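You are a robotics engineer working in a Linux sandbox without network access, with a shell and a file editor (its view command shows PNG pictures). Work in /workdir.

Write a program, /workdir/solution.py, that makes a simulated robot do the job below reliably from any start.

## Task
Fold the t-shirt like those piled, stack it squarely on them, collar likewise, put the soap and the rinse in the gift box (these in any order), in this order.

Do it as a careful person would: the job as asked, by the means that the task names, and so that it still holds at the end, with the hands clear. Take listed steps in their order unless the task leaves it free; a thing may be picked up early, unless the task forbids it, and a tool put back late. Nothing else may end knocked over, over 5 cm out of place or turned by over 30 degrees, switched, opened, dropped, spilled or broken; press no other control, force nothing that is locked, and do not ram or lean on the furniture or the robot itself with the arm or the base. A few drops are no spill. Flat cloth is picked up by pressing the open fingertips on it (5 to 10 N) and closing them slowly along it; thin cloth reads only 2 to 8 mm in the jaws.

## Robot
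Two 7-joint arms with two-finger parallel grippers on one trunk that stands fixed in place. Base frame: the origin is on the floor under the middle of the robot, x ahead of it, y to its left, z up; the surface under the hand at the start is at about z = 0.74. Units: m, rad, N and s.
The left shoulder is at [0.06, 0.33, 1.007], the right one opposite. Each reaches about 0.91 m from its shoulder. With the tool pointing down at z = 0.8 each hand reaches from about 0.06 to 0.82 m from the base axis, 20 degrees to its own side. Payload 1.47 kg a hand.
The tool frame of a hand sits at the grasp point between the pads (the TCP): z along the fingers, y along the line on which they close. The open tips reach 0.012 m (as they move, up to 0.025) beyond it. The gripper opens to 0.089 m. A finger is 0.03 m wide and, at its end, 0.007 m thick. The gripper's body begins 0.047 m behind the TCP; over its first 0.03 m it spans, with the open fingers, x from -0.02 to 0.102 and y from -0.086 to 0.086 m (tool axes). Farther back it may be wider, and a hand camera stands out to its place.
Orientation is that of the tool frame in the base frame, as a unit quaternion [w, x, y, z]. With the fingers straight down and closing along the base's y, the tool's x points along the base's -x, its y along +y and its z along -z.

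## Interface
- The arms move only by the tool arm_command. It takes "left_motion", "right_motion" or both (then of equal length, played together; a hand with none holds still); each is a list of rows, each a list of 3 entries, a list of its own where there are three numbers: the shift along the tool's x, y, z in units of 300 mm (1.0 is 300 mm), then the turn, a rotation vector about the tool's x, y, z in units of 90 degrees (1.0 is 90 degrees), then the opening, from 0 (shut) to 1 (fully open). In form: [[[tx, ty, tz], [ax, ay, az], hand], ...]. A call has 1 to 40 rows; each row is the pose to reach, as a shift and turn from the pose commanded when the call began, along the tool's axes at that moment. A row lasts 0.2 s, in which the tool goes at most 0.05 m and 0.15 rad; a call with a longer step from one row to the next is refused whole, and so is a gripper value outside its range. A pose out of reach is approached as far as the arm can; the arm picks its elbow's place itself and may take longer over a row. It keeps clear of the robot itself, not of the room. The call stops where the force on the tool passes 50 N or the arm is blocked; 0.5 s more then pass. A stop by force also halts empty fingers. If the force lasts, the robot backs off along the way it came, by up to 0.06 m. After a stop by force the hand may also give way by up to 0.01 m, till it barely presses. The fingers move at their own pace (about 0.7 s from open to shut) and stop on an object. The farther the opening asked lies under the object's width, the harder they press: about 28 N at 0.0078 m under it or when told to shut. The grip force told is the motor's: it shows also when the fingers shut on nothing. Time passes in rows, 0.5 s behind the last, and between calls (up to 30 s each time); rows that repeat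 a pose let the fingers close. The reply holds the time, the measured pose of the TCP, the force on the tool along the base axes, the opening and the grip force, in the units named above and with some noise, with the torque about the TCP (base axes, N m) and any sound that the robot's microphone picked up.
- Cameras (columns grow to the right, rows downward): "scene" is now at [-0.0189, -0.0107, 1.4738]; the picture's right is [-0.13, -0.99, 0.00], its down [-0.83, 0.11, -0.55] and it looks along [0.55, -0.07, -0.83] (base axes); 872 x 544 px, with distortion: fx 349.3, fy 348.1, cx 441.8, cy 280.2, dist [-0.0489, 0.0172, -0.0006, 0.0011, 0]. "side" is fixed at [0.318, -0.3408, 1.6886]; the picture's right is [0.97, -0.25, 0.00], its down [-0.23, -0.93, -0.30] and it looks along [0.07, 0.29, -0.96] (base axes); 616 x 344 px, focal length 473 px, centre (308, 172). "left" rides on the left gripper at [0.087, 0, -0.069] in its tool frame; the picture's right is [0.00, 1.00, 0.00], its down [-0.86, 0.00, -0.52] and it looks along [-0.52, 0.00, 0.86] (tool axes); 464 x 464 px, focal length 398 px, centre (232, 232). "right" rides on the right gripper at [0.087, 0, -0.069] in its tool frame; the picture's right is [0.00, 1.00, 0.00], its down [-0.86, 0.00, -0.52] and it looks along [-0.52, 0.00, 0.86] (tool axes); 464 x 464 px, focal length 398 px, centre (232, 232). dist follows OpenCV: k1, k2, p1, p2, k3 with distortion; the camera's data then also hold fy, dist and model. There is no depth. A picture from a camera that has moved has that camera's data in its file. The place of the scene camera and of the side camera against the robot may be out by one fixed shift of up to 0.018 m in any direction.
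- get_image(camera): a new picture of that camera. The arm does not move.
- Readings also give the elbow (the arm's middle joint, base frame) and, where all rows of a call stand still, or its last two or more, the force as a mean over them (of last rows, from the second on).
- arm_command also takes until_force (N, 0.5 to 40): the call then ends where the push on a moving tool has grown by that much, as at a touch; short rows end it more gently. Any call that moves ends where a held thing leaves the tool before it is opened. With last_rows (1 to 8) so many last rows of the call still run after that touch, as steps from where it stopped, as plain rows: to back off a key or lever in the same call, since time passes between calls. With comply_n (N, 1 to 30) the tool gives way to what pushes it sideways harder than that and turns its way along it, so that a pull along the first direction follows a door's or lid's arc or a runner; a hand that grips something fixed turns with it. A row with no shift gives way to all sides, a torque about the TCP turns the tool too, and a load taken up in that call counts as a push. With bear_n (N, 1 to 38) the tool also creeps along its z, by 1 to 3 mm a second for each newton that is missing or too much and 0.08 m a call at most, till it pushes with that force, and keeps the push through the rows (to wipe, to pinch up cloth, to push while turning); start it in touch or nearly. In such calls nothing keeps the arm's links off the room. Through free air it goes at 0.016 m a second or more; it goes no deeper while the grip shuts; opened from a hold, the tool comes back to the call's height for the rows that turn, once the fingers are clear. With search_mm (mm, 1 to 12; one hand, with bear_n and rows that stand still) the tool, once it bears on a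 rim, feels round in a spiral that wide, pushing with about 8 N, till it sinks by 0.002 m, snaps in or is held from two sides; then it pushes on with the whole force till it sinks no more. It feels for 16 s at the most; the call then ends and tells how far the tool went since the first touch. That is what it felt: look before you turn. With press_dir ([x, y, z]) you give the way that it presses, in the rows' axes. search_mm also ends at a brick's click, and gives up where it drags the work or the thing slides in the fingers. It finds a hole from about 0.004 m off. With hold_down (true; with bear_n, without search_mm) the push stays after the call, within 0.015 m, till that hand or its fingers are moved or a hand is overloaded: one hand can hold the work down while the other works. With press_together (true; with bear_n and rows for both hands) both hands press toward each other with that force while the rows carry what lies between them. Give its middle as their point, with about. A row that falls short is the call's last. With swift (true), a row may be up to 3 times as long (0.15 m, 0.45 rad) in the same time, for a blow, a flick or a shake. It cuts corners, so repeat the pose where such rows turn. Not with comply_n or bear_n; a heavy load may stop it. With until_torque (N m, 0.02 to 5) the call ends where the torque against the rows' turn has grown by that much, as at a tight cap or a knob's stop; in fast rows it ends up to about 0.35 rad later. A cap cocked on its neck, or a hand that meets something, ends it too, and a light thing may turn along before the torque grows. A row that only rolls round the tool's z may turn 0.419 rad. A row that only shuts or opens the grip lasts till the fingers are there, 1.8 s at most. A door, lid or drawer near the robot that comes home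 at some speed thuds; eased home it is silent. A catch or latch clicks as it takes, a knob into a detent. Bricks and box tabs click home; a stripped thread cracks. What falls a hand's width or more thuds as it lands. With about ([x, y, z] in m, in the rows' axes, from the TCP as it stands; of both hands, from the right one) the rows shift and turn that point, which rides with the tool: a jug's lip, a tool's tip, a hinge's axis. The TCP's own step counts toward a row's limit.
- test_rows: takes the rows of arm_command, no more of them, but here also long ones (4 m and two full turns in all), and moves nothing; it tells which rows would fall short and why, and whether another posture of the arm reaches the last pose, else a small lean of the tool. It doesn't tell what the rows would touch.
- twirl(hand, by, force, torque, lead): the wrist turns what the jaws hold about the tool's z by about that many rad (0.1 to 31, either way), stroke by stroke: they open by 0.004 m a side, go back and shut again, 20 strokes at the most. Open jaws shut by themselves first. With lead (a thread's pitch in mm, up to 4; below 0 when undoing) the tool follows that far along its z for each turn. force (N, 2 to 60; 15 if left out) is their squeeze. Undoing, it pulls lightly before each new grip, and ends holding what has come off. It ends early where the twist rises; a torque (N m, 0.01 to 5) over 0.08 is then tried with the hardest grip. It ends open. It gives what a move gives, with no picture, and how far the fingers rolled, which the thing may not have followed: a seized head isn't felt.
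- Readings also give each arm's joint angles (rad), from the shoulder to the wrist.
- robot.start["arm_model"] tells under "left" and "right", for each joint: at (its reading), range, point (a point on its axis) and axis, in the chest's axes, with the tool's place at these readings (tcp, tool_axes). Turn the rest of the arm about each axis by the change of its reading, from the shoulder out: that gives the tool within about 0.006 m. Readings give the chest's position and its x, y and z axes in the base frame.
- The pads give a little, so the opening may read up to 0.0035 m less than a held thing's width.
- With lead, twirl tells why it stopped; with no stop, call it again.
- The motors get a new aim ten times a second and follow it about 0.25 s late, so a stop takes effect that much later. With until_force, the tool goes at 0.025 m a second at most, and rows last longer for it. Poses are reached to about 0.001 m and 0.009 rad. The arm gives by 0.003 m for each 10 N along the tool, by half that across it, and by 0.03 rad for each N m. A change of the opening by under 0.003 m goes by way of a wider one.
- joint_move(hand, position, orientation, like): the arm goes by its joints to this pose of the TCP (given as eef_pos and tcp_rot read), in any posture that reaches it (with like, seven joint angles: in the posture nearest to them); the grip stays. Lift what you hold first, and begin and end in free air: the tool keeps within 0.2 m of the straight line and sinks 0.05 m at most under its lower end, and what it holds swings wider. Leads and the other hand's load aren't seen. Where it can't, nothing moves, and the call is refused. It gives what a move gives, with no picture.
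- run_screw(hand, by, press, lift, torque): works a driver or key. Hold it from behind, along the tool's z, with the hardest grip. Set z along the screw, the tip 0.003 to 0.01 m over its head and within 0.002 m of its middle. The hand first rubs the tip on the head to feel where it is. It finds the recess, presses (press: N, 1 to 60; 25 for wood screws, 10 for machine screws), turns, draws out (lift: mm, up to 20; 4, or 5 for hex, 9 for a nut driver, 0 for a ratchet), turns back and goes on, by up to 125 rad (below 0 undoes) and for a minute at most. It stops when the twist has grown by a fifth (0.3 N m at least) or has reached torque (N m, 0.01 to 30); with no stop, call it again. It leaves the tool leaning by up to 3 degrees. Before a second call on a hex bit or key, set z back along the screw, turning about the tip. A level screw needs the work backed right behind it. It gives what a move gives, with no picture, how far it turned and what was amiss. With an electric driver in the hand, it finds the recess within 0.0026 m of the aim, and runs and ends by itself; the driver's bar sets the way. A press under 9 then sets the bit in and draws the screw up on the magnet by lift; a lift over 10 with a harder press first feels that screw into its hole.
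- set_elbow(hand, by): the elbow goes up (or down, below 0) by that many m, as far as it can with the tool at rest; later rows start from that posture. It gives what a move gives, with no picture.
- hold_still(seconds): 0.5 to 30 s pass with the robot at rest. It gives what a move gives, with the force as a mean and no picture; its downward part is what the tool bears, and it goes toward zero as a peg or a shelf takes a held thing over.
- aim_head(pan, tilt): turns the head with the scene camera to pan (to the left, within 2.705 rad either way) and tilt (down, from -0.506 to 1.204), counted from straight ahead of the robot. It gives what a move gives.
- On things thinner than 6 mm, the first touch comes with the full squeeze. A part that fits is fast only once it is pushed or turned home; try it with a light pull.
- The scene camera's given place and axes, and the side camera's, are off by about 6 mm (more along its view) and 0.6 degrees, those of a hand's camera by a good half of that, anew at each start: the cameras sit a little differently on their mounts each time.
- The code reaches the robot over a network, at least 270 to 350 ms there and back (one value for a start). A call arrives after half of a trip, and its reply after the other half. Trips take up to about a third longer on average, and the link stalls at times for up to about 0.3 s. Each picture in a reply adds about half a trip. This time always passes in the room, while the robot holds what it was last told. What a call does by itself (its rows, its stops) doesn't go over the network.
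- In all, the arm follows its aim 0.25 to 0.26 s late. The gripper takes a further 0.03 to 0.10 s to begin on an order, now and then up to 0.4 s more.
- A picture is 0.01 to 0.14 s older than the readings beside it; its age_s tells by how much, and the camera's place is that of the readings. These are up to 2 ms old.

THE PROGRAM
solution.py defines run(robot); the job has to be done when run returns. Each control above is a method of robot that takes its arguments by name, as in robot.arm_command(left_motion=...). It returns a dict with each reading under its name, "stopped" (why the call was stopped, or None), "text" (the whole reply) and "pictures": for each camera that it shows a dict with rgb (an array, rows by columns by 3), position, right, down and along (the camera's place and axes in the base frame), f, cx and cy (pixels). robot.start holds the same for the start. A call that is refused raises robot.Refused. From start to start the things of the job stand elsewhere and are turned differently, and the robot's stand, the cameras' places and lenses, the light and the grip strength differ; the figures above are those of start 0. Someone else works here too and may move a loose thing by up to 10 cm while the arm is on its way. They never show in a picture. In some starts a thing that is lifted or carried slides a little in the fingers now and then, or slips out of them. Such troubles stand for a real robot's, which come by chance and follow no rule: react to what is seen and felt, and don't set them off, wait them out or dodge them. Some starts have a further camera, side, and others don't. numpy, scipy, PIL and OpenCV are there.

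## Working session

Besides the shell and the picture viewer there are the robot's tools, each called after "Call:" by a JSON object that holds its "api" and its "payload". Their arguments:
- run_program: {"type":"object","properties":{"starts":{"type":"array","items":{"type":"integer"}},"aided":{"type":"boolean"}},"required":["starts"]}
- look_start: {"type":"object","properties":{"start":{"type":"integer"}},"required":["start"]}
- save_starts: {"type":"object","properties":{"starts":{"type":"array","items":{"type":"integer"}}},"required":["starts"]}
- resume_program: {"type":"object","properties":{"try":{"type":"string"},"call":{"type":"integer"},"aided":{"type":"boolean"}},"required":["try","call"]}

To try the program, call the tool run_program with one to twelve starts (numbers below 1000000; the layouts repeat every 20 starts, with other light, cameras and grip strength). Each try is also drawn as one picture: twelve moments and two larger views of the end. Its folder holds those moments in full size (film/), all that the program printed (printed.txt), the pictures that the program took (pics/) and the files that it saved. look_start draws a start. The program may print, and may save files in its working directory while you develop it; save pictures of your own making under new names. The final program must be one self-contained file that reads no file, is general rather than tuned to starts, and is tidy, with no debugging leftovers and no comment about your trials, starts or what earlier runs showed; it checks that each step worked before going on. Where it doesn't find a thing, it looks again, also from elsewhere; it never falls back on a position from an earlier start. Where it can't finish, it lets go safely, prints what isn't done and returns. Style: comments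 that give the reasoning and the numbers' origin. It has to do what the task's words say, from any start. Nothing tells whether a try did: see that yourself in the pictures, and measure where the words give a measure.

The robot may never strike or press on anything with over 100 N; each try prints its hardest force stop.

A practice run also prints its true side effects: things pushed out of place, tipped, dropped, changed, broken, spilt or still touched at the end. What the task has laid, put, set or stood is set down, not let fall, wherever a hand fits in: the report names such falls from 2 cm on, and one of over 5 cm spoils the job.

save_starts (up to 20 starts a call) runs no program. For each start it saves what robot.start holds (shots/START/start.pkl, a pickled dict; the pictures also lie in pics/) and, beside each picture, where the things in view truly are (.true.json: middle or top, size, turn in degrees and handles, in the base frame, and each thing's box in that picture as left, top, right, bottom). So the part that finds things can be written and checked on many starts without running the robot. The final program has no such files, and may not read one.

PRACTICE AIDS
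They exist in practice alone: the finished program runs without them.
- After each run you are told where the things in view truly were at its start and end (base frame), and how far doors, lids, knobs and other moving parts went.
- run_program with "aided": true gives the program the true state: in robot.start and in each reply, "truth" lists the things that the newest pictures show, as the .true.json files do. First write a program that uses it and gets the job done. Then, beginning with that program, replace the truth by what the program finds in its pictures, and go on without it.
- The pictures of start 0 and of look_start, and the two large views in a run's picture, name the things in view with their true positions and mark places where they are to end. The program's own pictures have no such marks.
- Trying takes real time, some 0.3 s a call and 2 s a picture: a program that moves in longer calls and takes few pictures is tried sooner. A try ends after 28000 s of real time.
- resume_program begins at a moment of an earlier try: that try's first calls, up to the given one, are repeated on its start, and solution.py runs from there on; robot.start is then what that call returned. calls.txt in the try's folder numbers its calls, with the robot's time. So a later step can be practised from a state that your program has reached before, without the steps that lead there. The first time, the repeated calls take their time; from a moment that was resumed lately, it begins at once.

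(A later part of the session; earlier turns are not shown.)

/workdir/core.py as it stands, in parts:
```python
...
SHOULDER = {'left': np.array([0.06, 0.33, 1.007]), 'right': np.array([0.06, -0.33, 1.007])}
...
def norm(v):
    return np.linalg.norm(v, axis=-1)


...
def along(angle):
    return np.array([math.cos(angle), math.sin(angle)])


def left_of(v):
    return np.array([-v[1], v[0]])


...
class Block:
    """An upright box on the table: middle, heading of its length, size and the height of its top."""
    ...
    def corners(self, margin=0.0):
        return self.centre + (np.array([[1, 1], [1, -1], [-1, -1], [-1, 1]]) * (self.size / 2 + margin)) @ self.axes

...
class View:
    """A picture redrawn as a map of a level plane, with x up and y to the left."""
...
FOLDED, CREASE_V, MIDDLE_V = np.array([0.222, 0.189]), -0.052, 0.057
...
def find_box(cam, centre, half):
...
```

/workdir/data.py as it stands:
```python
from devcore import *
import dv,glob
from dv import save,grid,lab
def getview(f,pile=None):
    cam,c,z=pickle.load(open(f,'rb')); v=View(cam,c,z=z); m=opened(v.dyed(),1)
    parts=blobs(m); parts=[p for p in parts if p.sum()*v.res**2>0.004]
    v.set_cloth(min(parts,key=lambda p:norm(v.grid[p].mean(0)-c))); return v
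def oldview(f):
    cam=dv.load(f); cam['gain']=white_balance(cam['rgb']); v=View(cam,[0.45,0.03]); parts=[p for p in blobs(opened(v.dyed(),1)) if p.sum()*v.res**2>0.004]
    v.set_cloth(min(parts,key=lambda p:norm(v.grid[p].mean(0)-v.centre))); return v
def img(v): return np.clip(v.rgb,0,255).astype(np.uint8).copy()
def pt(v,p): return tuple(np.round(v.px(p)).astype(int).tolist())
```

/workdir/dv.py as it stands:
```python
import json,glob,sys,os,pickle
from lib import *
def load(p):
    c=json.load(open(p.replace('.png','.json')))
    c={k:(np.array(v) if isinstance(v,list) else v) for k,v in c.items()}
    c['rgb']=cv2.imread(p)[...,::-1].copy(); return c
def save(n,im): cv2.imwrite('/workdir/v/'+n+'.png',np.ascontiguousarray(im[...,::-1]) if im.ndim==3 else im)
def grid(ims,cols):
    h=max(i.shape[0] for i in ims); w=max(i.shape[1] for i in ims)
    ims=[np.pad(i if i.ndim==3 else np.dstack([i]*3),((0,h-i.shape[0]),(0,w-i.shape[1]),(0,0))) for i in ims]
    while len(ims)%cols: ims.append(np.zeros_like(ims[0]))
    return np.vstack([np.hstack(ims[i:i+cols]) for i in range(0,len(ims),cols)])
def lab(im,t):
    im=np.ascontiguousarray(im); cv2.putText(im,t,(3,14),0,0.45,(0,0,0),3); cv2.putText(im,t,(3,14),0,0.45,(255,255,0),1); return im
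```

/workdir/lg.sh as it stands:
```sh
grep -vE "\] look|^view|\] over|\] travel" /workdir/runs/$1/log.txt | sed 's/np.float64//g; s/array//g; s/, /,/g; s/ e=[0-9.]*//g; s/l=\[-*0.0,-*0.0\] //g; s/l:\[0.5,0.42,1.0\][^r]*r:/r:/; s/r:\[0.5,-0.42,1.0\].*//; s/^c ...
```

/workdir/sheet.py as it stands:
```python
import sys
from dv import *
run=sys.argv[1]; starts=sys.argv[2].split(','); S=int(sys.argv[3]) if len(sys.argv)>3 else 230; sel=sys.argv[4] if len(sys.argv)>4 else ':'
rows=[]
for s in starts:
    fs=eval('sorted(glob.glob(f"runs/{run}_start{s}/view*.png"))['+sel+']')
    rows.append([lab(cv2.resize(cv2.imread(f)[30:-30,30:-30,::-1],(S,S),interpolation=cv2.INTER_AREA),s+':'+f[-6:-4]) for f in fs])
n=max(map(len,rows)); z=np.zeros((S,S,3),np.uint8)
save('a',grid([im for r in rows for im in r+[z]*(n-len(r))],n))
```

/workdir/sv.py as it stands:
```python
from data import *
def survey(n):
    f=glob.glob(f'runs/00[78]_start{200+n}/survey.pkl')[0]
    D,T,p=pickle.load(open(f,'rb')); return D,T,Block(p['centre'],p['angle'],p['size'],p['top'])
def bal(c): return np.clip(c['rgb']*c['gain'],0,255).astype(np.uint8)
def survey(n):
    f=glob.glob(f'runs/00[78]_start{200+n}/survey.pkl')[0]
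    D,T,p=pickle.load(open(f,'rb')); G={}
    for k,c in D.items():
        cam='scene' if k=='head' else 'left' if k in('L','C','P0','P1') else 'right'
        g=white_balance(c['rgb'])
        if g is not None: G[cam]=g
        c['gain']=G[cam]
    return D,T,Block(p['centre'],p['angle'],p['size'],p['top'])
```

View /workdir/v/a.png

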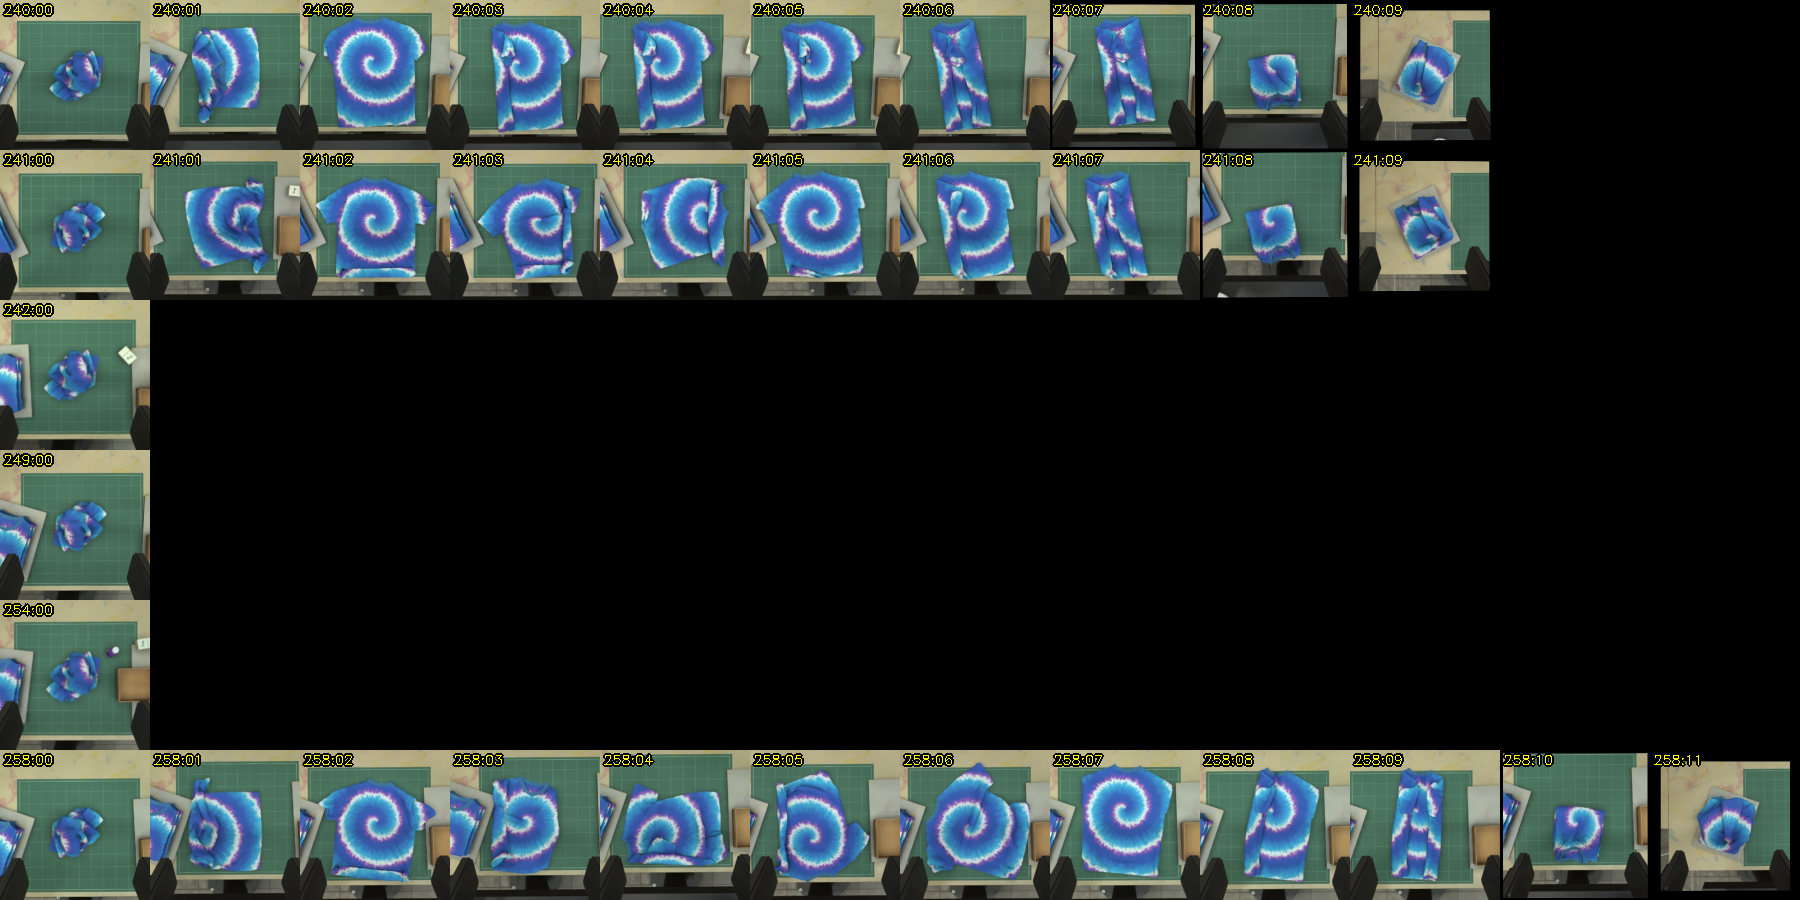

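```bash
cd /workdir; python sheet.py 010 243,244,247,251,253,256 125 :15; cp v/a.png v/b.png; sh lg.sh 010_start242 220 | sed 's/ F=\[[^]]*\]//g' | tail -14; for s in 240 243 253; do tail -1 runs/010_start$s/log.txt | cut -c1-40; done; ls -l --time-style=full-iso runs/010_start*/film.png | awk '{print $7,$9}'
```

```text
located rinse Block([0.6632,-0.4293],0.0,[0.036,0.036],0.822)
located soap Block([0.629,-0.289],41.3,[0.062,0.04],0.770)
survey 0.3 {'pile': Block([0.5207,0.2045],4.5,[0.232,0.199],0.812),'gift box': Block([0.429,-0.392],180.0,[0.144,0.122],0.784),'rinse': Block([0.6632,-0.4293],0.0,[0.036,0.036],0.822),'soap': Block([0.629,-0.289],41.3,[0
fit Pose([0.6293,-0.174],281.0,1,misfit 0.831) 0.03058
hem guesses [(Pose([0.7305,0.0025],31.4,1,misfit 0.531),0.22)]
tips ((([ 0.628,-0.183]),([-0.535, 0.845]),0.36015117168426514),(([0.508,0.033]),([-0.151,-0.989]),0.3874872922897339))
lay plan [(1.19),(0.81),(20.48),(19.76)] ('right','left') 0
[t=54.3] down  l:[0.506,0.018,0.796] y=4.56 l=[0.02,0.12] g=0.0400 r:[0.62,-0.17,0.796] y=5.28 g=0.0401
[t=57.0] touch  l:[0.506,0.018,0.75] y=4.56 l=[0.02,0.12] g=0.0400 r:[0.62,-0.17,0.75] y=5.28 g=0.0401
[t=60.0] pinch  l:[0.509,0.018,0.744] y=4.56 l=[0.02,0.11] g=0.0043 r:[0.623,-0.17,0.743] y=5.28 l=[0.01,0.01] g=0.0030
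[t=65.4] lift  l:[0.64,0.02,1.07] y=2.45 l=[0.15,-0.26] g=0.0039 r:[0.42,0.02,1.07] y=3.16 g=0.0030
[t=68.8] stretch  l:[0.7,0.02,1.07] y=2.45 l=[0.15,-0.26] g=0.0039 r:[0.36,0.02,1.07] y=3.16 g=0.0030
[t=72.4] lay  l:[0.696,0.35,0.752] y=2.45 g=0.0039 r:[0.364,0.35,0.752] y=3.16 l=[0.15,0.26] g=0.0030
[t=75.1] release  l:[0.696,0.35,0.872] y=2.45 g=0.0399 r:[0.364,0.35,0.872] y=3.16 l=[0.15,0.26] g=0.0399
c=0.53[ 1720s t=445.9] travel  l:[0.5, 0
c=0.06[ 2294s t=444.7] travel  l:[0.5, 0
c=0.25[ 3055s t=754.6] travel  l:[0.5, 0
00:00:00.000000000 runs/010_start240/film.png
00:00:00.000000000 runs/010_start241/film.png
00:00:00.000000000 runs/010_start242/film.png
00:00:00.000000000 runs/010_start243/film.png
00:00:00.000000000 runs/010_start244/film.png
00:00:00.000000000 runs/010_start247/film.png
00:00:00.000000000 runs/010_start249/film.png
00:00:00.000000000 runs/010_start251/film.png
00:00:00.000000000 runs/010_start253/film.png
00:00:00.000000000 runs/010_start254/film.png
00:00:00.000000000 runs/010_start256/film.png
00:00:00.000000000 runs/010_start258/film.png
```

View /workdir/v/b.png

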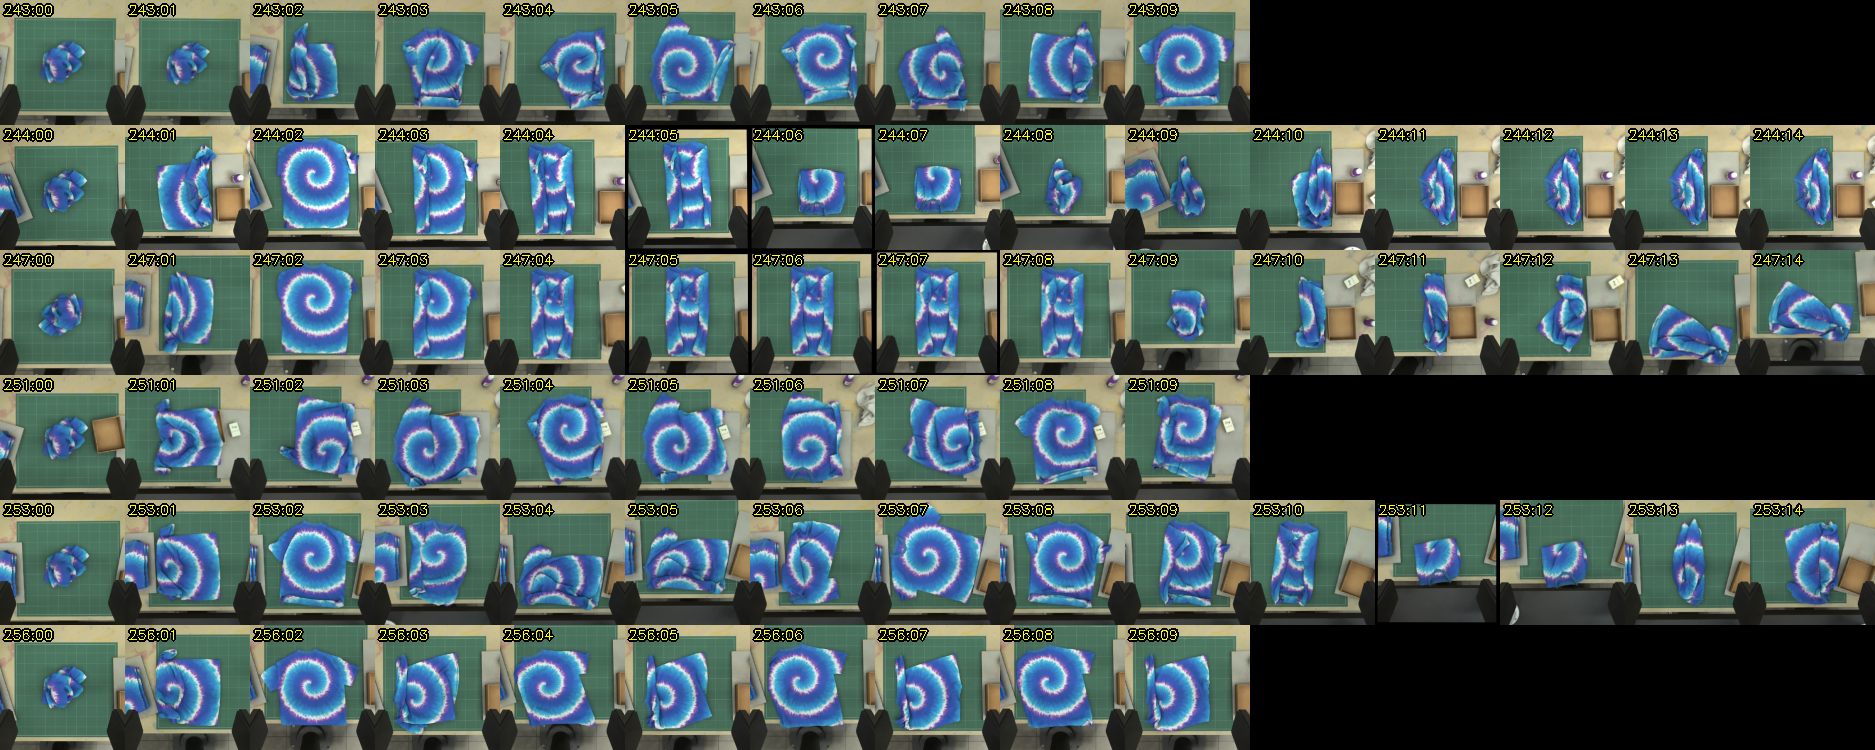

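```bash
cd /workdir; f(){ sh lg.sh 010_start$1 230 | grep -E -v "\] (down|touch|release|soap|rinse|feel)|^   [uv]:|^located" | sed 's/ F=\[[^]]*\]//g'; }; echo 240; f 240 | sed -n '3,60p'
```

```text
240
[t=54.3] carry STOP SHORT r:[0.56,-0.199,0.806] y=4.42 g=0.0000
[t=79.1] carry  r:[0.355,-0.426,0.806] y=1.48 g=0.0353
fit Pose([0.5292,-0.0737],280.7,1,misfit 0.836) 0.030032
hem guesses [(Pose([0.3149,-0.1168],222.8,-1,misfit 0.539),0.22)]
tips ((([ 0.524,-0.079]),([-0.458, 0.889]),0.37767642736434937),(([0.4  ,0.135]),([ 0.143,-0.99 ]),0.3797729015350342))
lay plan [(0.41),(0.39),(0.35),(0.35)] ('right','left') 3.141592653589793
[t=116.7] pinch  l:[0.402,0.12,0.742] y=1.71 g=0.0042 r:[0.521,-0.063,0.744] y=2.04 l=[0.01,0.0] g=0.0047
[t=121.3] lift  l:[0.319,-0.18,1.07] y=2.73 l=[-0.0,-0.15] g=0.0042 r:[0.537,-0.18,1.07] y=3.06 l=[0.0,0.15] g=0.0046
[t=124.5] stretch  l:[0.258,-0.18,1.07] y=2.73 l=[-0.0,-0.15] g=0.0042 r:[0.598,-0.18,1.07] y=3.06 l=[0.0,0.15] g=0.0046
[t=128.0] lay  l:[0.262,0.15,0.752] y=2.73 l=[-0.13,0.07] g=0.0042 r:[0.594,0.15,0.752] y=3.06 l=[0.15,0.0] g=0.0046
fit Pose([0.4443,0.2158],93.0,1,misfit 0.485) 0.082928
hem guesses [(Pose([0.4482,0.2187],91.6,1,misfit 0.084),0.22),(Pose([0.4482,0.2187],91.6,1,misfit 0.084),0.42)]
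hem [(([ 0.296,-0.044]),([ 0.999,-0.046]),([0.046,0.999])),(([ 0.608,-0.038]),([-0.998,-0.067]),([-0.067, 0.998]))] Pose([0.507,0.0],0.0,1,misfit 0.000)
lay plan [(2.01),(15.37),(15.4),(15.62),(15.44)] ('left','right') -1.5707963267948966
[t=159.5] pinch  l:[0.323,-0.034,0.743] y=4.68 l=[0.01,-0.0] g=0.0053 r:[0.579,-0.027,0.743] y=4.79 l=[-0.01,-0.0] g=0.0038
[t=164.4] lift  l:[0.465,0.125,1.21] y=3.14 g=0.0048 r:[0.465,-0.125,1.21] y=3.14 g=0.0038
[t=165.9] stretch STOP SHORT l:[0.467,0.124,1.206] y=3.13 l=[-0.01,0.01] g=0.0048 r:[0.465,-0.13,1.207] y=3.14 g=0.0038
[t=169.9] lay  l:[0.245,0.123,0.75] y=3.14 l=[-0.15,0.26] g=0.0048 r:[0.245,-0.123,0.75] y=3.14 l=[-0.26,-0.15] g=0.0032
fit Pose([0.4862,0.0064],3.1,1,misfit 0.041) 0.14218799999999998
flat Pose([0.4862,0.0064],3.1,1,misfit 0.041) 
fold plan 0.09 ('right','left') [([0.237,0.149]),([0.496,0.204])] [([0.242,0.047]),([0.505,0.02 ])]
[t=193.2] pinch  l:[0.496,0.192,0.745] y=3.20 g=0.0020 r:[0.24,0.133,0.743] y=3.19 l=[0.01,-0.0] g=0.0033
[t=195.2] fold  l:[0.505,0.036,0.752] y=3.20 g=0.0016 r:[0.241,0.063,0.752] y=3.20 g=0.0033
[t=197.3] sweep  l:[0.507,-0.009,0.876] y=3.20 g=0.0249 r:[0.244,0.018,0.876] y=3.20 g=0.0253
side Pose([0.4862,0.0064],3.1,1,misfit 0.041) 
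fold plan 0.02 ('left',) [([0.58 ,0.133])] [([0.581,0.099])]
[t=216.6] pinch  l:[0.581,0.12,0.744] y=3.20 g=0.0034 
[t=219.2] fold  l:[0.58,0.115,0.752] y=3.20 g=0.0034 
[t=222.0] sweep  l:[0.583,0.07,0.876] y=3.20 g=0.0246 
side Pose([0.4862,0.0064],3.1,1,misfit 0.041) 
fold plan 0.03 ('left',) [([0.499,0.131])] [([0.502,0.092])]
[t=240.9] pinch  l:[0.503,0.116,0.745] y=3.19 l=[0.01,-0.0] g=0.0034 
[t=242.7] fold  l:[0.501,0.108,0.752] y=3.20 g=0.0034 
[t=244.9] sweep  l:[0.503,0.063,0.876] y=3.20 g=0.0252 
side Pose([0.4862,0.0064],3.1,1,misfit 0.041) 
shifted Pose([0.4842,0.0334],5.8,1,misfit 0.041)
fold plan 0.09 ('left','right') [([ 0.26 ,-0.151]),([ 0.532,-0.191])] [([ 0.248,-0.026]),([0.506,0.067])]
[t=263.7] pinch  l:[0.257,-0.137,0.743] y=3.25 l=[-0.0,0.01] g=0.0045 r:[0.532,-0.176,0.742] y=3.25 l=[0.01,0.0] g=0.0031
[t=266.6] fold  l:[0.249,-0.042,0.752] y=3.24 g=0.0045 r:[0.508,0.051,0.752] y=3.24 g=0.0031
[t=268.8] sweep  l:[0.245,0.003,0.876] y=3.24 g=0.0252 r:[0.503,0.096,0.876] y=3.24 g=0.0253
side Pose([0.4842,0.0334],5.8,1,misfit 0.041) 
fold plan 0.42 ('left','right') [([0.64 ,0.131]),([ 0.662,-0.003])] [([0.218,0.074]),([ 0.224,-0.062])]
[t=288.9] pinch  l:[0.628,0.129,0.744] y=4.84 g=0.0019 r:[0.648,-0.003,0.744] y=1.71 l=[-0.01,0.06] g=0.0000
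half Pose([0.4842,0.0334],5.8,1,misfit 0.041) 
fold plan 0.4 ('left','right') [([0.649,0.132]),([ 0.667,-0.003])] [([0.222,0.076]),([ 0.232,-0.06 ])]
[t=313.7] pinch  l:[0.635,0.13,0.744] y=4.84 g=0.0020 r:[0.651,-0.004,0.745] y=1.70 l=[-0.01,0.06] g=0.0025
[t=318.3] fold  l:[0.238,0.078,0.758] y=4.84 l=[-0.13,-0.07] g=0.0014 r:[0.248,-0.057,0.758] y=1.70 g=0.0025
[t=321.3] sweep  l:[0.194,0.073,0.882] y=4.84 l=[-0.13,-0.07] g=0.0247 r:[0.203,-0.063,0.882] y=1.70 g=0.0256
half Pose([0.4842,0.0334],5.8,1,misfit 0.041) 
packet Block([0.3255,0.02],187.6,[0.221,0.195],0.758) Pose([0.3824,0.0205],183.4,-1,misfit 0.088) stray 0.0017181274221989978
pile Block([0.4178,0.4021],-22.4,[0.232,0.199],0.808) [Pose([0.3659,0.4252],335.6,-1,misfit 0.040),Pose([0.3659,0.4261],335.6,-1,misfit 0.042)]
carry plan 0.06 ('left',)
[t=352.6] pinch  SHORT l:[0.415,0.031,0.745] y=1.70 l=[-0.0,-0.01] g=0.0042 r:[0.5,-0.421,1.0] y=3.14 g=0.0886
[t=359.6] carry  l:[0.523,0.359,1.041] y=4.32 g=0.0037 r:[0.5,-0.421,1.0] y=3.14 g=0.0886
[t=362.2] lay  l:[0.345,0.432,0.816] y=4.32 g=0.0037 r:[0.5,-0.421,1.0] y=3.14 g=0.0886
stacked Pose([0.3714,0.4364],326.8,-1,misfit 0.188) Block([0.4175,0.4028],331.0,[0.221,0.195],0.826) off [-0.001  0.001] -6.629598304933907 stray 0.011175439401726009
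[t=395.7] carry  r:[0.318,-0.307,0.806] y=3.09 g=0.0401
box stays 2264 1.0
```

```bash
cd /workdir; cat > t9.py <<'E'
from data import *
ims=[]
for s,k in (('240',8),('240',9),('241',8),('241',9),('258',10),('258',11),('244',6),('253',11)):
    cam,c,z=pickle.load(open(f'runs/010_start{s}/view{k:02d}.pkl','rb')); v=View(cam,c,0.18,z,0.001); ims.append(lab(img(v),f'{s}:{k}'))
save('a',grid(ims,4))
E
python t9.py
```

```text
(no output)
```

View /workdir/v/a.png

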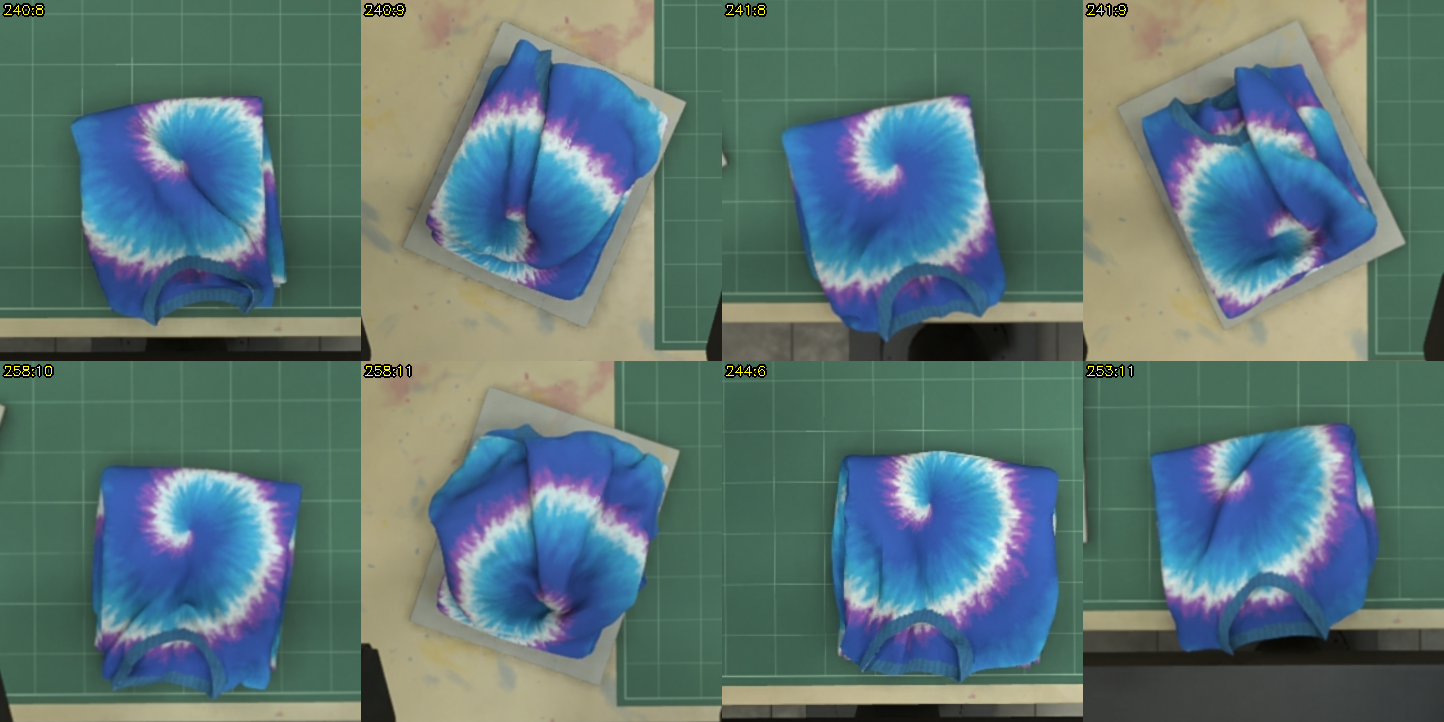

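```bash
cd /workdir; cat > t9.py <<'E'
from sv import *
for n in range(20):
    D,T,p=survey(n); t=along(p.angle); r=-left_of(t)
    box=find_box(D['R'],(0.5,-0.33),0.33) or find_box(D['C'],(0.5,0),0.33)
    e={16:0.35,2:.3,7:.3,9:.3,14:.3,1:.25,3:.25,12:.25,18:.25}.get(n,0.2)
    d=lambda a,b: norm(p.centre+a*t+b*r-SHOULDER['right'][:2])
    P=Block(p.centre,p.angle,FOLDED,0.81).corners()
    print(n,'edge',e,'pile',np.round(p.centre,3),round(math.degrees(p.angle)),'reach far %.3f  mid %.3f end %.3f'%(d(0.12,0.07),d(0.08,0.07),d(-0.1,0.07)),'pile ymin %.2f'%P[:,1].min(),'box',np.round(box.centre,2),'ymax %.2f'%box.corners()[:,1].max(),'lane %.2f'%(P[:,1].min()-box.corners()[:,1].max()))
E
python t9.py; f(){ sh lg.sh 010_start$1 200 | grep -E -v "\] (down|touch|release|soap|rinse|feel)|^   [uv]:|^located" | sed 's/ F=\[[^]]*\]//g'; }; echo 247; f 247 | grep -A9 -m2 "^side" | tail -10; echo 244; f 244 | grep -B6 -A8 -m1 "^packet"; for s in 240 241 244 247 253 258; do echo $s; grep -E "^packet|^stacked" runs/010_start$s/log.txt | cut -c1-200; done
```

```text
0 edge 0.2 pile [0.422 0.398] -24 reach far 0.758  mid 0.751 end 0.745 pile ymin 0.27 box [ 0.35 -0.3 ] ymax -0.23 lane 0.50
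1 edge 0.25 pile [0.484 0.439] 26 reach far 0.944  mid 0.909 end 0.756 pile ymin 0.31 box [ 0.43 -0.25] ymax -0.18 lane 0.49
2 edge 0.3 pile [0.525 0.205] 3 reach far 0.754  mid 0.722 end 0.589 pile ymin 0.10 box [ 0.43 -0.39] ymax -0.33 lane 0.43
3 edge 0.25 pile [0.451 0.428] -8 reach far 0.838  mid 0.819 end 0.757 pile ymin 0.32 box [ 0.39 -0.3 ] ymax -0.24 lane 0.56
4 edge 0.2 pile [0.421 0.338] 22 reach far 0.818  mid 0.783 end 0.638 pile ymin 0.21 box [ 0.36 -0.31] ymax -0.25 lane 0.46
5 edge 0.2 pile [0.41 0.48] -14 reach far 0.843  mid 0.831 end 0.802 pile ymin 0.36 box [ 0.34 -0.21] ymax -0.14 lane 0.50
6 edge 0.2 pile [0.423 0.417] -19 reach far 0.786  mid 0.776 end 0.754 pile ymin 0.29 box [ 0.35 -0.27] ymax -0.21 lane 0.50
7 edge 0.3 pile [0.54  0.322] -2 reach far 0.831  mid 0.804 end 0.697 pile ymin 0.22 box [ 0.46 -0.4 ] ymax -0.34 lane 0.56
8 edge 0.2 pile [0.437 0.366] -25 reach far 0.739  mid 0.731 end 0.722 pile ymin 0.23 box [ 0.34 -0.33] ymax -0.27 lane 0.50
9 edge 0.3 pile [0.506 0.214] -16 reach far 0.700  mid 0.678 end 0.603 pile ymin 0.09 box [ 0.45 -0.4 ] ymax -0.33 lane 0.42
10 edge 0.2 pile [0.414 0.282] 9 reach far 0.741  mid 0.711 end 0.591 pile ymin 0.17 box [ 0.38 -0.39] ymax -0.32 lane 0.49
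11 edge 0.2 pile [0.401 0.429] -17 reach far 0.788  mid 0.778 end 0.756 pile ymin 0.31 box [ 0.47 -0.13] ymax -0.06 lane 0.36
12 edge 0.25 pile [0.419 0.395] -5 reach far 0.799  mid 0.779 end 0.711 pile ymin 0.29 box [ 0.4  -0.29] ymax -0.23 lane 0.52
13 edge 0.2 pile [0.422 0.349] 3 reach far 0.784  mid 0.758 end 0.660 pile ymin 0.25 box [ 0.35 -0.28] ymax -0.20 lane 0.45
14 edge 0.3 pile [0.522 0.219] -7 reach far 0.738  mid 0.710 end 0.606 pile ymin 0.11 box [ 0.52 -0.33] ymax -0.25 lane 0.36
15 edge 0.2 pile [0.42  0.308] 2 reach far 0.748  mid 0.722 end 0.623 pile ymin 0.21 box [ 0.36 -0.31] ymax -0.25 lane 0.46
16 edge 0.35 pile [0.551 0.356] 17 reach far 0.906  mid 0.871 end 0.722 pile ymin 0.23 box [ 0.52 -0.33] ymax -0.27 lane 0.51
17 edge 0.2 pile [0.441 0.287] 28 reach far 0.803  mid 0.766 end 0.604 pile ymin 0.15 box [ 0.35 -0.34] ymax -0.28 lane 0.43
18 edge 0.25 pile [0.466 0.351] -19 reach far 0.760  mid 0.746 end 0.709 pile ymin 0.23 box [ 0.41 -0.29] ymax -0.22 lane 0.45
19 edge 0.2 pile [0.409 0.353] -5 reach far 0.760  mid 0.739 end 0.668 pile ymin 0.25 box [ 0.35 -0.31] ymax -0.24 lane 0.49
247
side Pose([0.5874,-0.0902],-1.3,1,misfit 0.049) 
fold plan 15.46 ('left','right') [([ 0.762,-0.04 ]),([ 0.74 ,-0.176])] [([ 0.318,-0.032]),([ 0.334,-0.168])]
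half Pose([0.5874,-0.0902],-1.3,1,misfit 0.049) 
fold plan 16.31 ('left','right') [([ 0.763,-0.042]),([ 0.739,-0.177])] [([ 0.319,-0.032]),([ 0.337,-0.169])]
half Pose([0.5874,-0.0902],-1.3,1,misfit 0.049) 
fold plan 15.65 ('left','right') [([ 0.762,-0.04 ]),([ 0.74 ,-0.176])] [([ 0.319,-0.032]),([ 0.334,-0.168])]
half Pose([0.5874,-0.0902],-1.3,1,misfit 0.049) 
packet Block([0.5354,-0.1062],180.0,[0.434,0.208],0.758) Pose([0.7004,-0.1053],179.9,-1,misfit 0.369) stray 0.010000000000000009
[t=281.4] pinch  SHORT r:[0.537,-0.101,0.743] y=3.15 l=[0.01,0.0] g=0.0035
[t=285.4] lift  r:[0.655,-0.09,1.22] y=3.14 l=[0.5,0.0] g=0.0035
244
half Pose([0.4959,-0.0144],1.6,1,misfit 0.060) 
fold plan 0.39 ('left','right') [([0.668,0.038]),([ 0.66 ,-0.098])] [([0.235,0.016]),([ 0.25,-0.12])]
[t=245.3] pinch  l:[0.653,0.036,0.744] y=4.76 g=0.0021 r:[0.647,-0.098,0.744] y=1.63 l=[0.0,0.06] g=0.0026
[t=249.9] fold  l:[0.251,0.016,0.758] y=4.76 g=0.0021 r:[0.266,-0.119,0.758] y=1.62 l=[-0.15,0.0] g=0.0026
[t=252.2] sweep  l:[0.206,0.014,0.882] y=4.76 g=0.0247 r:[0.221,-0.122,0.882] y=1.62 l=[-0.15,0.0] g=0.0243
half Pose([0.4959,-0.0144],1.6,1,misfit 0.060) 
packet Block([0.339,-0.0615],180.0,[0.226,0.223],0.758) Pose([0.4039,-0.044],177.6,-1,misfit 0.131) stray 0.003999999999999976
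[t=286.7] pinch  SHORT r:[0.344,-0.058,0.745] y=3.13 l=[-0.01,0.01] g=0.0071
[t=290.3] lift  r:[0.563,-0.02,1.22] y=3.14 l=[0.25,0.43] g=0.0067
[t=292.1] shake  r:[0.563,-0.02,1.22] y=3.14 l=[0.25,0.43] g=0.0067
[t=296.0] lay  r:[0.293,-0.02,0.76] y=3.14 g=0.0062
fit Pose([0.3404,-0.0155],129.7,-1,misfit 0.818) 0.031936
hem guesses [(Pose([0.4446,0.1448],72.5,1,misfit 0.536),0.22)]
tips ((([ 0.501,-0.014]),([-0.983,-0.183]),0.3257719874382019),(([ 0.223,-0.028]),([ 0.999,-0.046]),0.35759544372558594))
lay plan [(3.74),(3.33),(0.4),(0.35)] ('right','left') 3.141592653589793
240
packet Block([0.3255, 0.02],187.6,[0.221, 0.195],0.758) Pose([0.3824, 0.0205],183.4,-1,misfit 0.088) stray 0.0017181274221989978
stacked Pose([0.3714, 0.4364],326.8,-1,misfit 0.188) Block([0.4175, 0.4028],331.0,[0.221, 0.195],0.826) off [-0.001  0.001] -6.629598304933907 stray 0.011175439401726009
241
packet Block([0.349, 0.1058],191.3,[0.231, 0.191],0.758) Pose([0.408, 0.1117],190.4,-1,misfit 0.090) stray 0.0015689293012416394
stacked Pose([0.4263, 0.4233],21.4,-1,misfit 0.134) Block([0.4831, 0.4403],22.2,[0.231, 0.191],0.826) off [0.003 0.001] -5.362274187303941 stray -0.0018768474220065973
244
packet Block([0.339, -0.0615],180.0,[0.226, 0.223],0.758) Pose([0.4039, -0.044],177.6,-1,misfit 0.131) stray 0.003999999999999976
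247
packet Block([0.5354, -0.1062],180.0,[0.434, 0.208],0.758) Pose([0.7004, -0.1053],179.9,-1,misfit 0.369) stray 0.010000000000000009
253
packet Block([0.2926, 0.045],189.7,[0.214, 0.217],0.758) Pose([0.3519, 0.0664],185.7,-1,misfit 0.165) stray 0.0028735634404117444
258
packet Block([0.3874, 0.0022],174.2,[0.227, 0.198],0.758) Pose([0.4454, 0.0022],177.5,-1,misfit 0.080) stray 0.0040402292394783185
stacked Pose([0.3992, 0.3545],334.8,-1,misfit 0.198) Block([0.4528, 0.3321],331.5,[0.227, 0.198],0.822) off [-0.003 -0.016] -11.31968104133209 stray 0.01813672710415254
```

```bash
cd /workdir; for s in 240 241 243 244 247 253 256 258; do echo $s $(grep -E "\] pinch" runs/010_start$s/log.txt | sed -E 's/.*l:\[([^]]*)\][^g]*g=([0-9.]*).*r:\[([^]]*)\][^g]*g=([0-9.]*).*/\2|\4/' | sed 's/0\.0//g'); done; grep -h -c "STOP" runs/010_start*/log.txt | tr '\n' ' '; grep -h "   >" runs/010_start*/log.txt | sed -E 's/[0-9.]+/N/g' | sort | uniq -c | sort -rn | head -20; cat old/e_job.py | sed -n '/def stack/,$p' | head -60
```

```text
240 042|047 053|038 020|033 034|885 034|885 045|031 019|000 020|025 042|886
241 033|041 043|043 036|064 044|043 044|036 026|033 043|028 040|025 054|887
243 000|046 035|045 064|040 046|074 053|057 035|027 041|049 049|069 035|040 042|077
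244 042|034 045|044 039|042 036|019 019|000 021|026 886|071 081|034 030|070 039|032 035|041 032|043 076|030 043|079
247 035|032 036|039 037|042 036|028 890|035 072|064 053|035 025|055 038|069 036|000 042|040 039|045 042|060 038|064
253 041|041 044|036 046|024 041|045 049|000 040|061 036|043 025|039 039|037 048|045 012|020 891|048 025|033 040|053 046|041 040|034 041|044 060|039
256 050|037 040|036 037|039 066|044 031|046 047|036 045|031 072|037 035|036 063|037
258 040|044 042|036 061|028 062|046 034|035 034|026 035|030 036|035 033|037 031|045 058|886 046|886
9 10 0 8 11 8 0 8 12 0 11 9      52    > stopped in row N (right hand): the force on the tool changed by as much as was asked; the commanded pose now lies on the row's line, as far along as the tool got
     32    > stopped in row N (left hand): the force on the tool changed by as much as was asked; the commanded pose now lies on the row's line, as far along as the tool got
      4    > left hand out of reach, approached as far as the arm can: row N (row N: the arm is stretched; short by N m and N rad)
      2    > stopped in row N (right hand): the held thing left the tool; the commanded pose is now the measured one
      2    > right hand out of reach, approached as far as the arm can: row N (row N: the arm is stretched; short by N m and N rad)
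      1    > the left forearm leant on something, up to N N
      1    > right hand out of reach, approached as far as the arm can: row N (row N: the arm would meet the other arm; short by N m and N rad)
    def stack(self, view, pose):
        (cx, cy), (a, b), degrees = cv2.minAreaRect(view.outline.astype(np.float32))
        angle = pose.angle + (math.pi if X['half'] else 0)
        angle += wrap(math.radians(degrees) - angle, math.pi / 2)
        packet = Pose((cx, cy), angle, FRONT)
        end = -1 if X['carry'] != 4 else 1
        v = extent(view, packet, 1, 0, 0.015)
        length = v[1] - v[0]
        gap = X.get('cgap', 0.05)
        across = X['carry'] != 1
        inset = gap / 2 - 0.007 if across else 0.015
        grip = packet.at((0, v[int(end > 0)] - end * inset))
        free, reach = -end * packet.ev, length - inset
        free2 = -end * along(self.pile.angle)
        goal = self.pile.centre - free2 * (length / 2 - inset)
        closing = heading(free) + (0 if across else math.pi / 2)
        top, options = self.pile.top, []
        for extra in (0, -2 * math.pi):
            turn = (heading(free2) - heading(free) + (0 if X['half'] else math.pi)) % (2 * math.pi) + extra
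            track = [Stop(xyz(grip, TABLE + 0.002), closing, pinch=True, gap=gap)]
            track += [Stop(xyz(grip + free * reach * d, TABLE + reach * h), closing) for d, h in ((0.08, 0.3), (0.4, 0.75), (0.7, 1.1))]
            a, b = xyz(grip + free * reach * 0.7, top + reach + 0.03), xyz(goal + free2 * reach * 0.95, top + reach + 0.03)
            track += [Stop(a + s * (b - a), closing + s * turn) for s in (0, 0.5, 1)]
            track += [Stop(xyz(goal + free2 * reach * d, top + 0.008 + reach * h), closing + turn) for d, h in ((0.9, 0.97), (0.6, 0.8), (0.25, 0.45), (0.05, 0.12), (0, 0))]
            options.append(plan([track], self.blocks(), ('left',)))
        cost, ways, hands = min([o for o in options if o], key=lambda o: o[0])
        log('carry plan', round(cost, 2), packet, length)
        if not self.pinch(ways[0], gap, 0.018):
            self.let_go(hands)
            return False
        self.picture('left')
        self.arms.move(*ways[1:5], tag='lift')
        self.picture('scene'); self.picture('left')
        self.arms.move(*ways[5:7], tag='carry')
        self.picture('scene')
        self.arms.move(*ways[7:], tag='lay')
        self.picture('left')
        self.let_go(hands)
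        view = View(self.look_down(self.pile.centre, 0.4, z=top), self.pile.centre, z=top + 0.01)
        view.set_cloth(blobs(view.dyed())[0])
        log('view', view)
        self.picture('scene')
```

```bash
cd /workdir; grep -B3 -A1 "leant" runs/010_start*/log.txt | cut -c1-330; grep -B1 "out of reach" runs/010_start*/log.txt | sed 's/ F=\[[^]]*\]//g' | cut -c6-260; python - <<'E'
import pickle
s=pickle.load(open('shots/0/start.pkl','rb'))
import json; print(json.dumps(s['arm_model']['right'])[:1800])
E
```

```text
runs/010_start247/log.txt-c=0.02[ 1383s t=330.3] lay  l:[0.385, -0.24, 0.752] y=3.07 l=[0.13, -0.08] g=0.0062 F=[-0.1, -1.0, 4.0] e=0.12 r:[0.667, -0.24, 0.752] y=3.42 l=[0.0, 0.0] g=0.0055 F=[-0.6, 0.6, -0.2] e=0.01
runs/010_start247/log.txt-c=-0.02[ 1454s t=333.9] release  l:[0.385, -0.24, 0.872] y=3.07 l=[0.13, -0.08] g=0.0402 F=[-0.5, -0.1, -0.1] e=0.11 r:[0.667, -0.24, 0.872] y=3.42 l=[0.0, 0.0] g=0.0396 F=[-0.9, -0.1, 1.0] e=0.01
runs/010_start247/log.txt-c=-0.02[ 1458s t=337.6] travel  l:[0.5, 0.42, 1.0] y=3.14 l=[0.0, 0.0] g=0.0889 F=[1.5, 0.7, -1.1] e=0.20 r:[0.5, -0.42, 1.0] y=3.14 l=[0.0, 0.0] g=0.0888 F=[-0.6, -0.2, 0.7] e=0.00
runs/010_start247/log.txt:   > the left forearm leant on something, up to 11 N
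runs/010_start247/log.txt-c=0.20[ 1464s t=343.2] travel  l:[0.499, -0.06, 1.195] y=3.14 l=[0.54, 0.0] g=0.0889 F=[-0.1, 1.2, 0.1] e=0.03 r:[0.5, -0.42, 1.0] y=3.14 l=[0.0, 0.0] g=0.0888 F=[0.4, 0.1, 0.0] e=0.00
010_start244/log.txt-c=0.04[  413s t=97.1] stretch  l:[0.264, 0.16, 1.07] y=3.08 l=[0.0, 0.0] g=0.0039 e=0.10 r:[0.604, 0.16, 1.07] y=2.55 l=[0.15, 0.26] g=0.0034 e=0.00
010_start244/log.txt:   > right hand out of reach, approached as far as the arm can: row 2 (row 2: the arm is stretched; short by 0.009 m and 0.0 rad)

010_start247/log.txt-c=-0.02[  459s t=98.7] stretch  l:[0.356, -0.27, 1.07] y=3.48 l=[-0.0, -0.5] g=0.0035 e=0.04 r:[0.696, -0.27, 1.07] y=3.59 l=[0.0, 0.0] g=0.0032 e=0.04
010_start247/log.txt:   > right hand out of reach, approached as far as the arm can: row 2 (row 2: the arm would meet the other arm; short by 0.007 m and 0.0 rad)

010_start247/log.txt-c=0.11[  859s t=211.4] travel  SHORT l:[0.737, -0.014, 0.877] y=4.61 l=[-0.01, -0.46] g=0.0397 e=0.02 r:[0.724, -0.176, 0.868] y=1.55 l=[-0.0, -0.0] g=0.0403 e=0.00
010_start247/log.txt:   > left hand out of reach, approached as far as the arm can: row 8 (row 8: the arm is stretched; short by 0.029 m and 0.087 rad)

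010_start247/log.txt-c=0.11[  881s t=227.4] travel  SHORT l:[0.735, -0.016, 0.877] y=4.60 l=[-0.01, -0.45] g=0.0406 e=0.03 r:[0.726, -0.178, 0.872] y=1.55 l=[-0.0, 0.01] g=0.0400 e=0.00
010_start247/log.txt:   > left hand out of reach, approached as far as the arm can: row 8 (row 8: the arm is stretched; short by 0.031 m and 0.087 rad)

010_start247/log.txt-c=0.10[  909s t=248.0] travel  SHORT l:[0.735, -0.024, 0.873] y=4.64 l=[-0.01, -0.46] g=0.0400 e=0.02 r:[0.727, -0.176, 0.87] y=1.55 l=[-0.0, -0.0] g=0.0398 e=0.00
010_start247/log.txt:   > left hand out of reach, approached as far as the arm can: row 8 (row 8: the arm is stretched; short by 0.018 m and 0.052 rad)

010_start249/log.txt-c=0.04[  476s t=76.8] stretch  SHORT l:[0.669, 0.031, 1.065] y=3.13 l=[0.13, -0.06] g=0.0041 e=0.02 r:[0.36, 0.028, 1.068] y=2.65 l=[0.06, 0.13] g=0.0038 e=0.04
010_start249/log.txt:   > left hand out of reach, approached as far as the arm can: row 2 (row 2: the arm is stretched; short by 0.032 m and 0.0 rad)

010_start256/log.txt-c=0.02[  402s t=93.0] stretch  l:[0.414, -0.2, 1.07] y=3.05 l=[0.15, -0.26] g=0.0039 e=0.01 r:[0.754, -0.2, 1.07] y=2.46 l=[0.15, 0.26] g=0.0037 e=0.01
010_start256/log.txt:   > right hand out of reach, approached as far as the arm can: row 2 (row 2: the arm is stretched; short by 0.01 m and 0.0 rad)
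{"at": [-1.17391, -0.28833, 0.72484, 1.85162, 0.19042, 1.50866, 2.65883], "range": [[-3.05433, 3.05433], [-2.02458, 2.05949], [-3.05433, 3.05433], [-0.05236, 3.15905], [-3.05433, 3.05433], [-1.65806, 3.10669], [-3.05433, 3.05433]], "point": [[0.06, -0.33, 0.0], [0.06, -0.33, 0.0], [0.0278, -0.2532, 0.2809], [0.0745, -0.2745, 0.2921], [0.3883, -0.4221, 0.3471], [0.3883, -0.4221, 0.3471], [0.4558, -0.4573, 0.2501]], "axis": [[0.0, 0.0, 1.0], [0.9223, 0.3865, 0.0], [-0.1099, 0.2622, 0.9587], [0.4448, 0.8756, -0.1885], [0.8845, -0.4625, -0.0613], [0.4634, 0.8861, 0.0004], [0.0009, -0.0001, -1.0]], "slides": [false, false, false, false, false, false, false], "tcp": [0.4559, -0.4573, 0.1003], "tool_axes": [[-1.0, -0.0009, -0.0009], [-0.0009, 1.0, -0.0001], [0.0009, -0.0001, -1.0]]}
```

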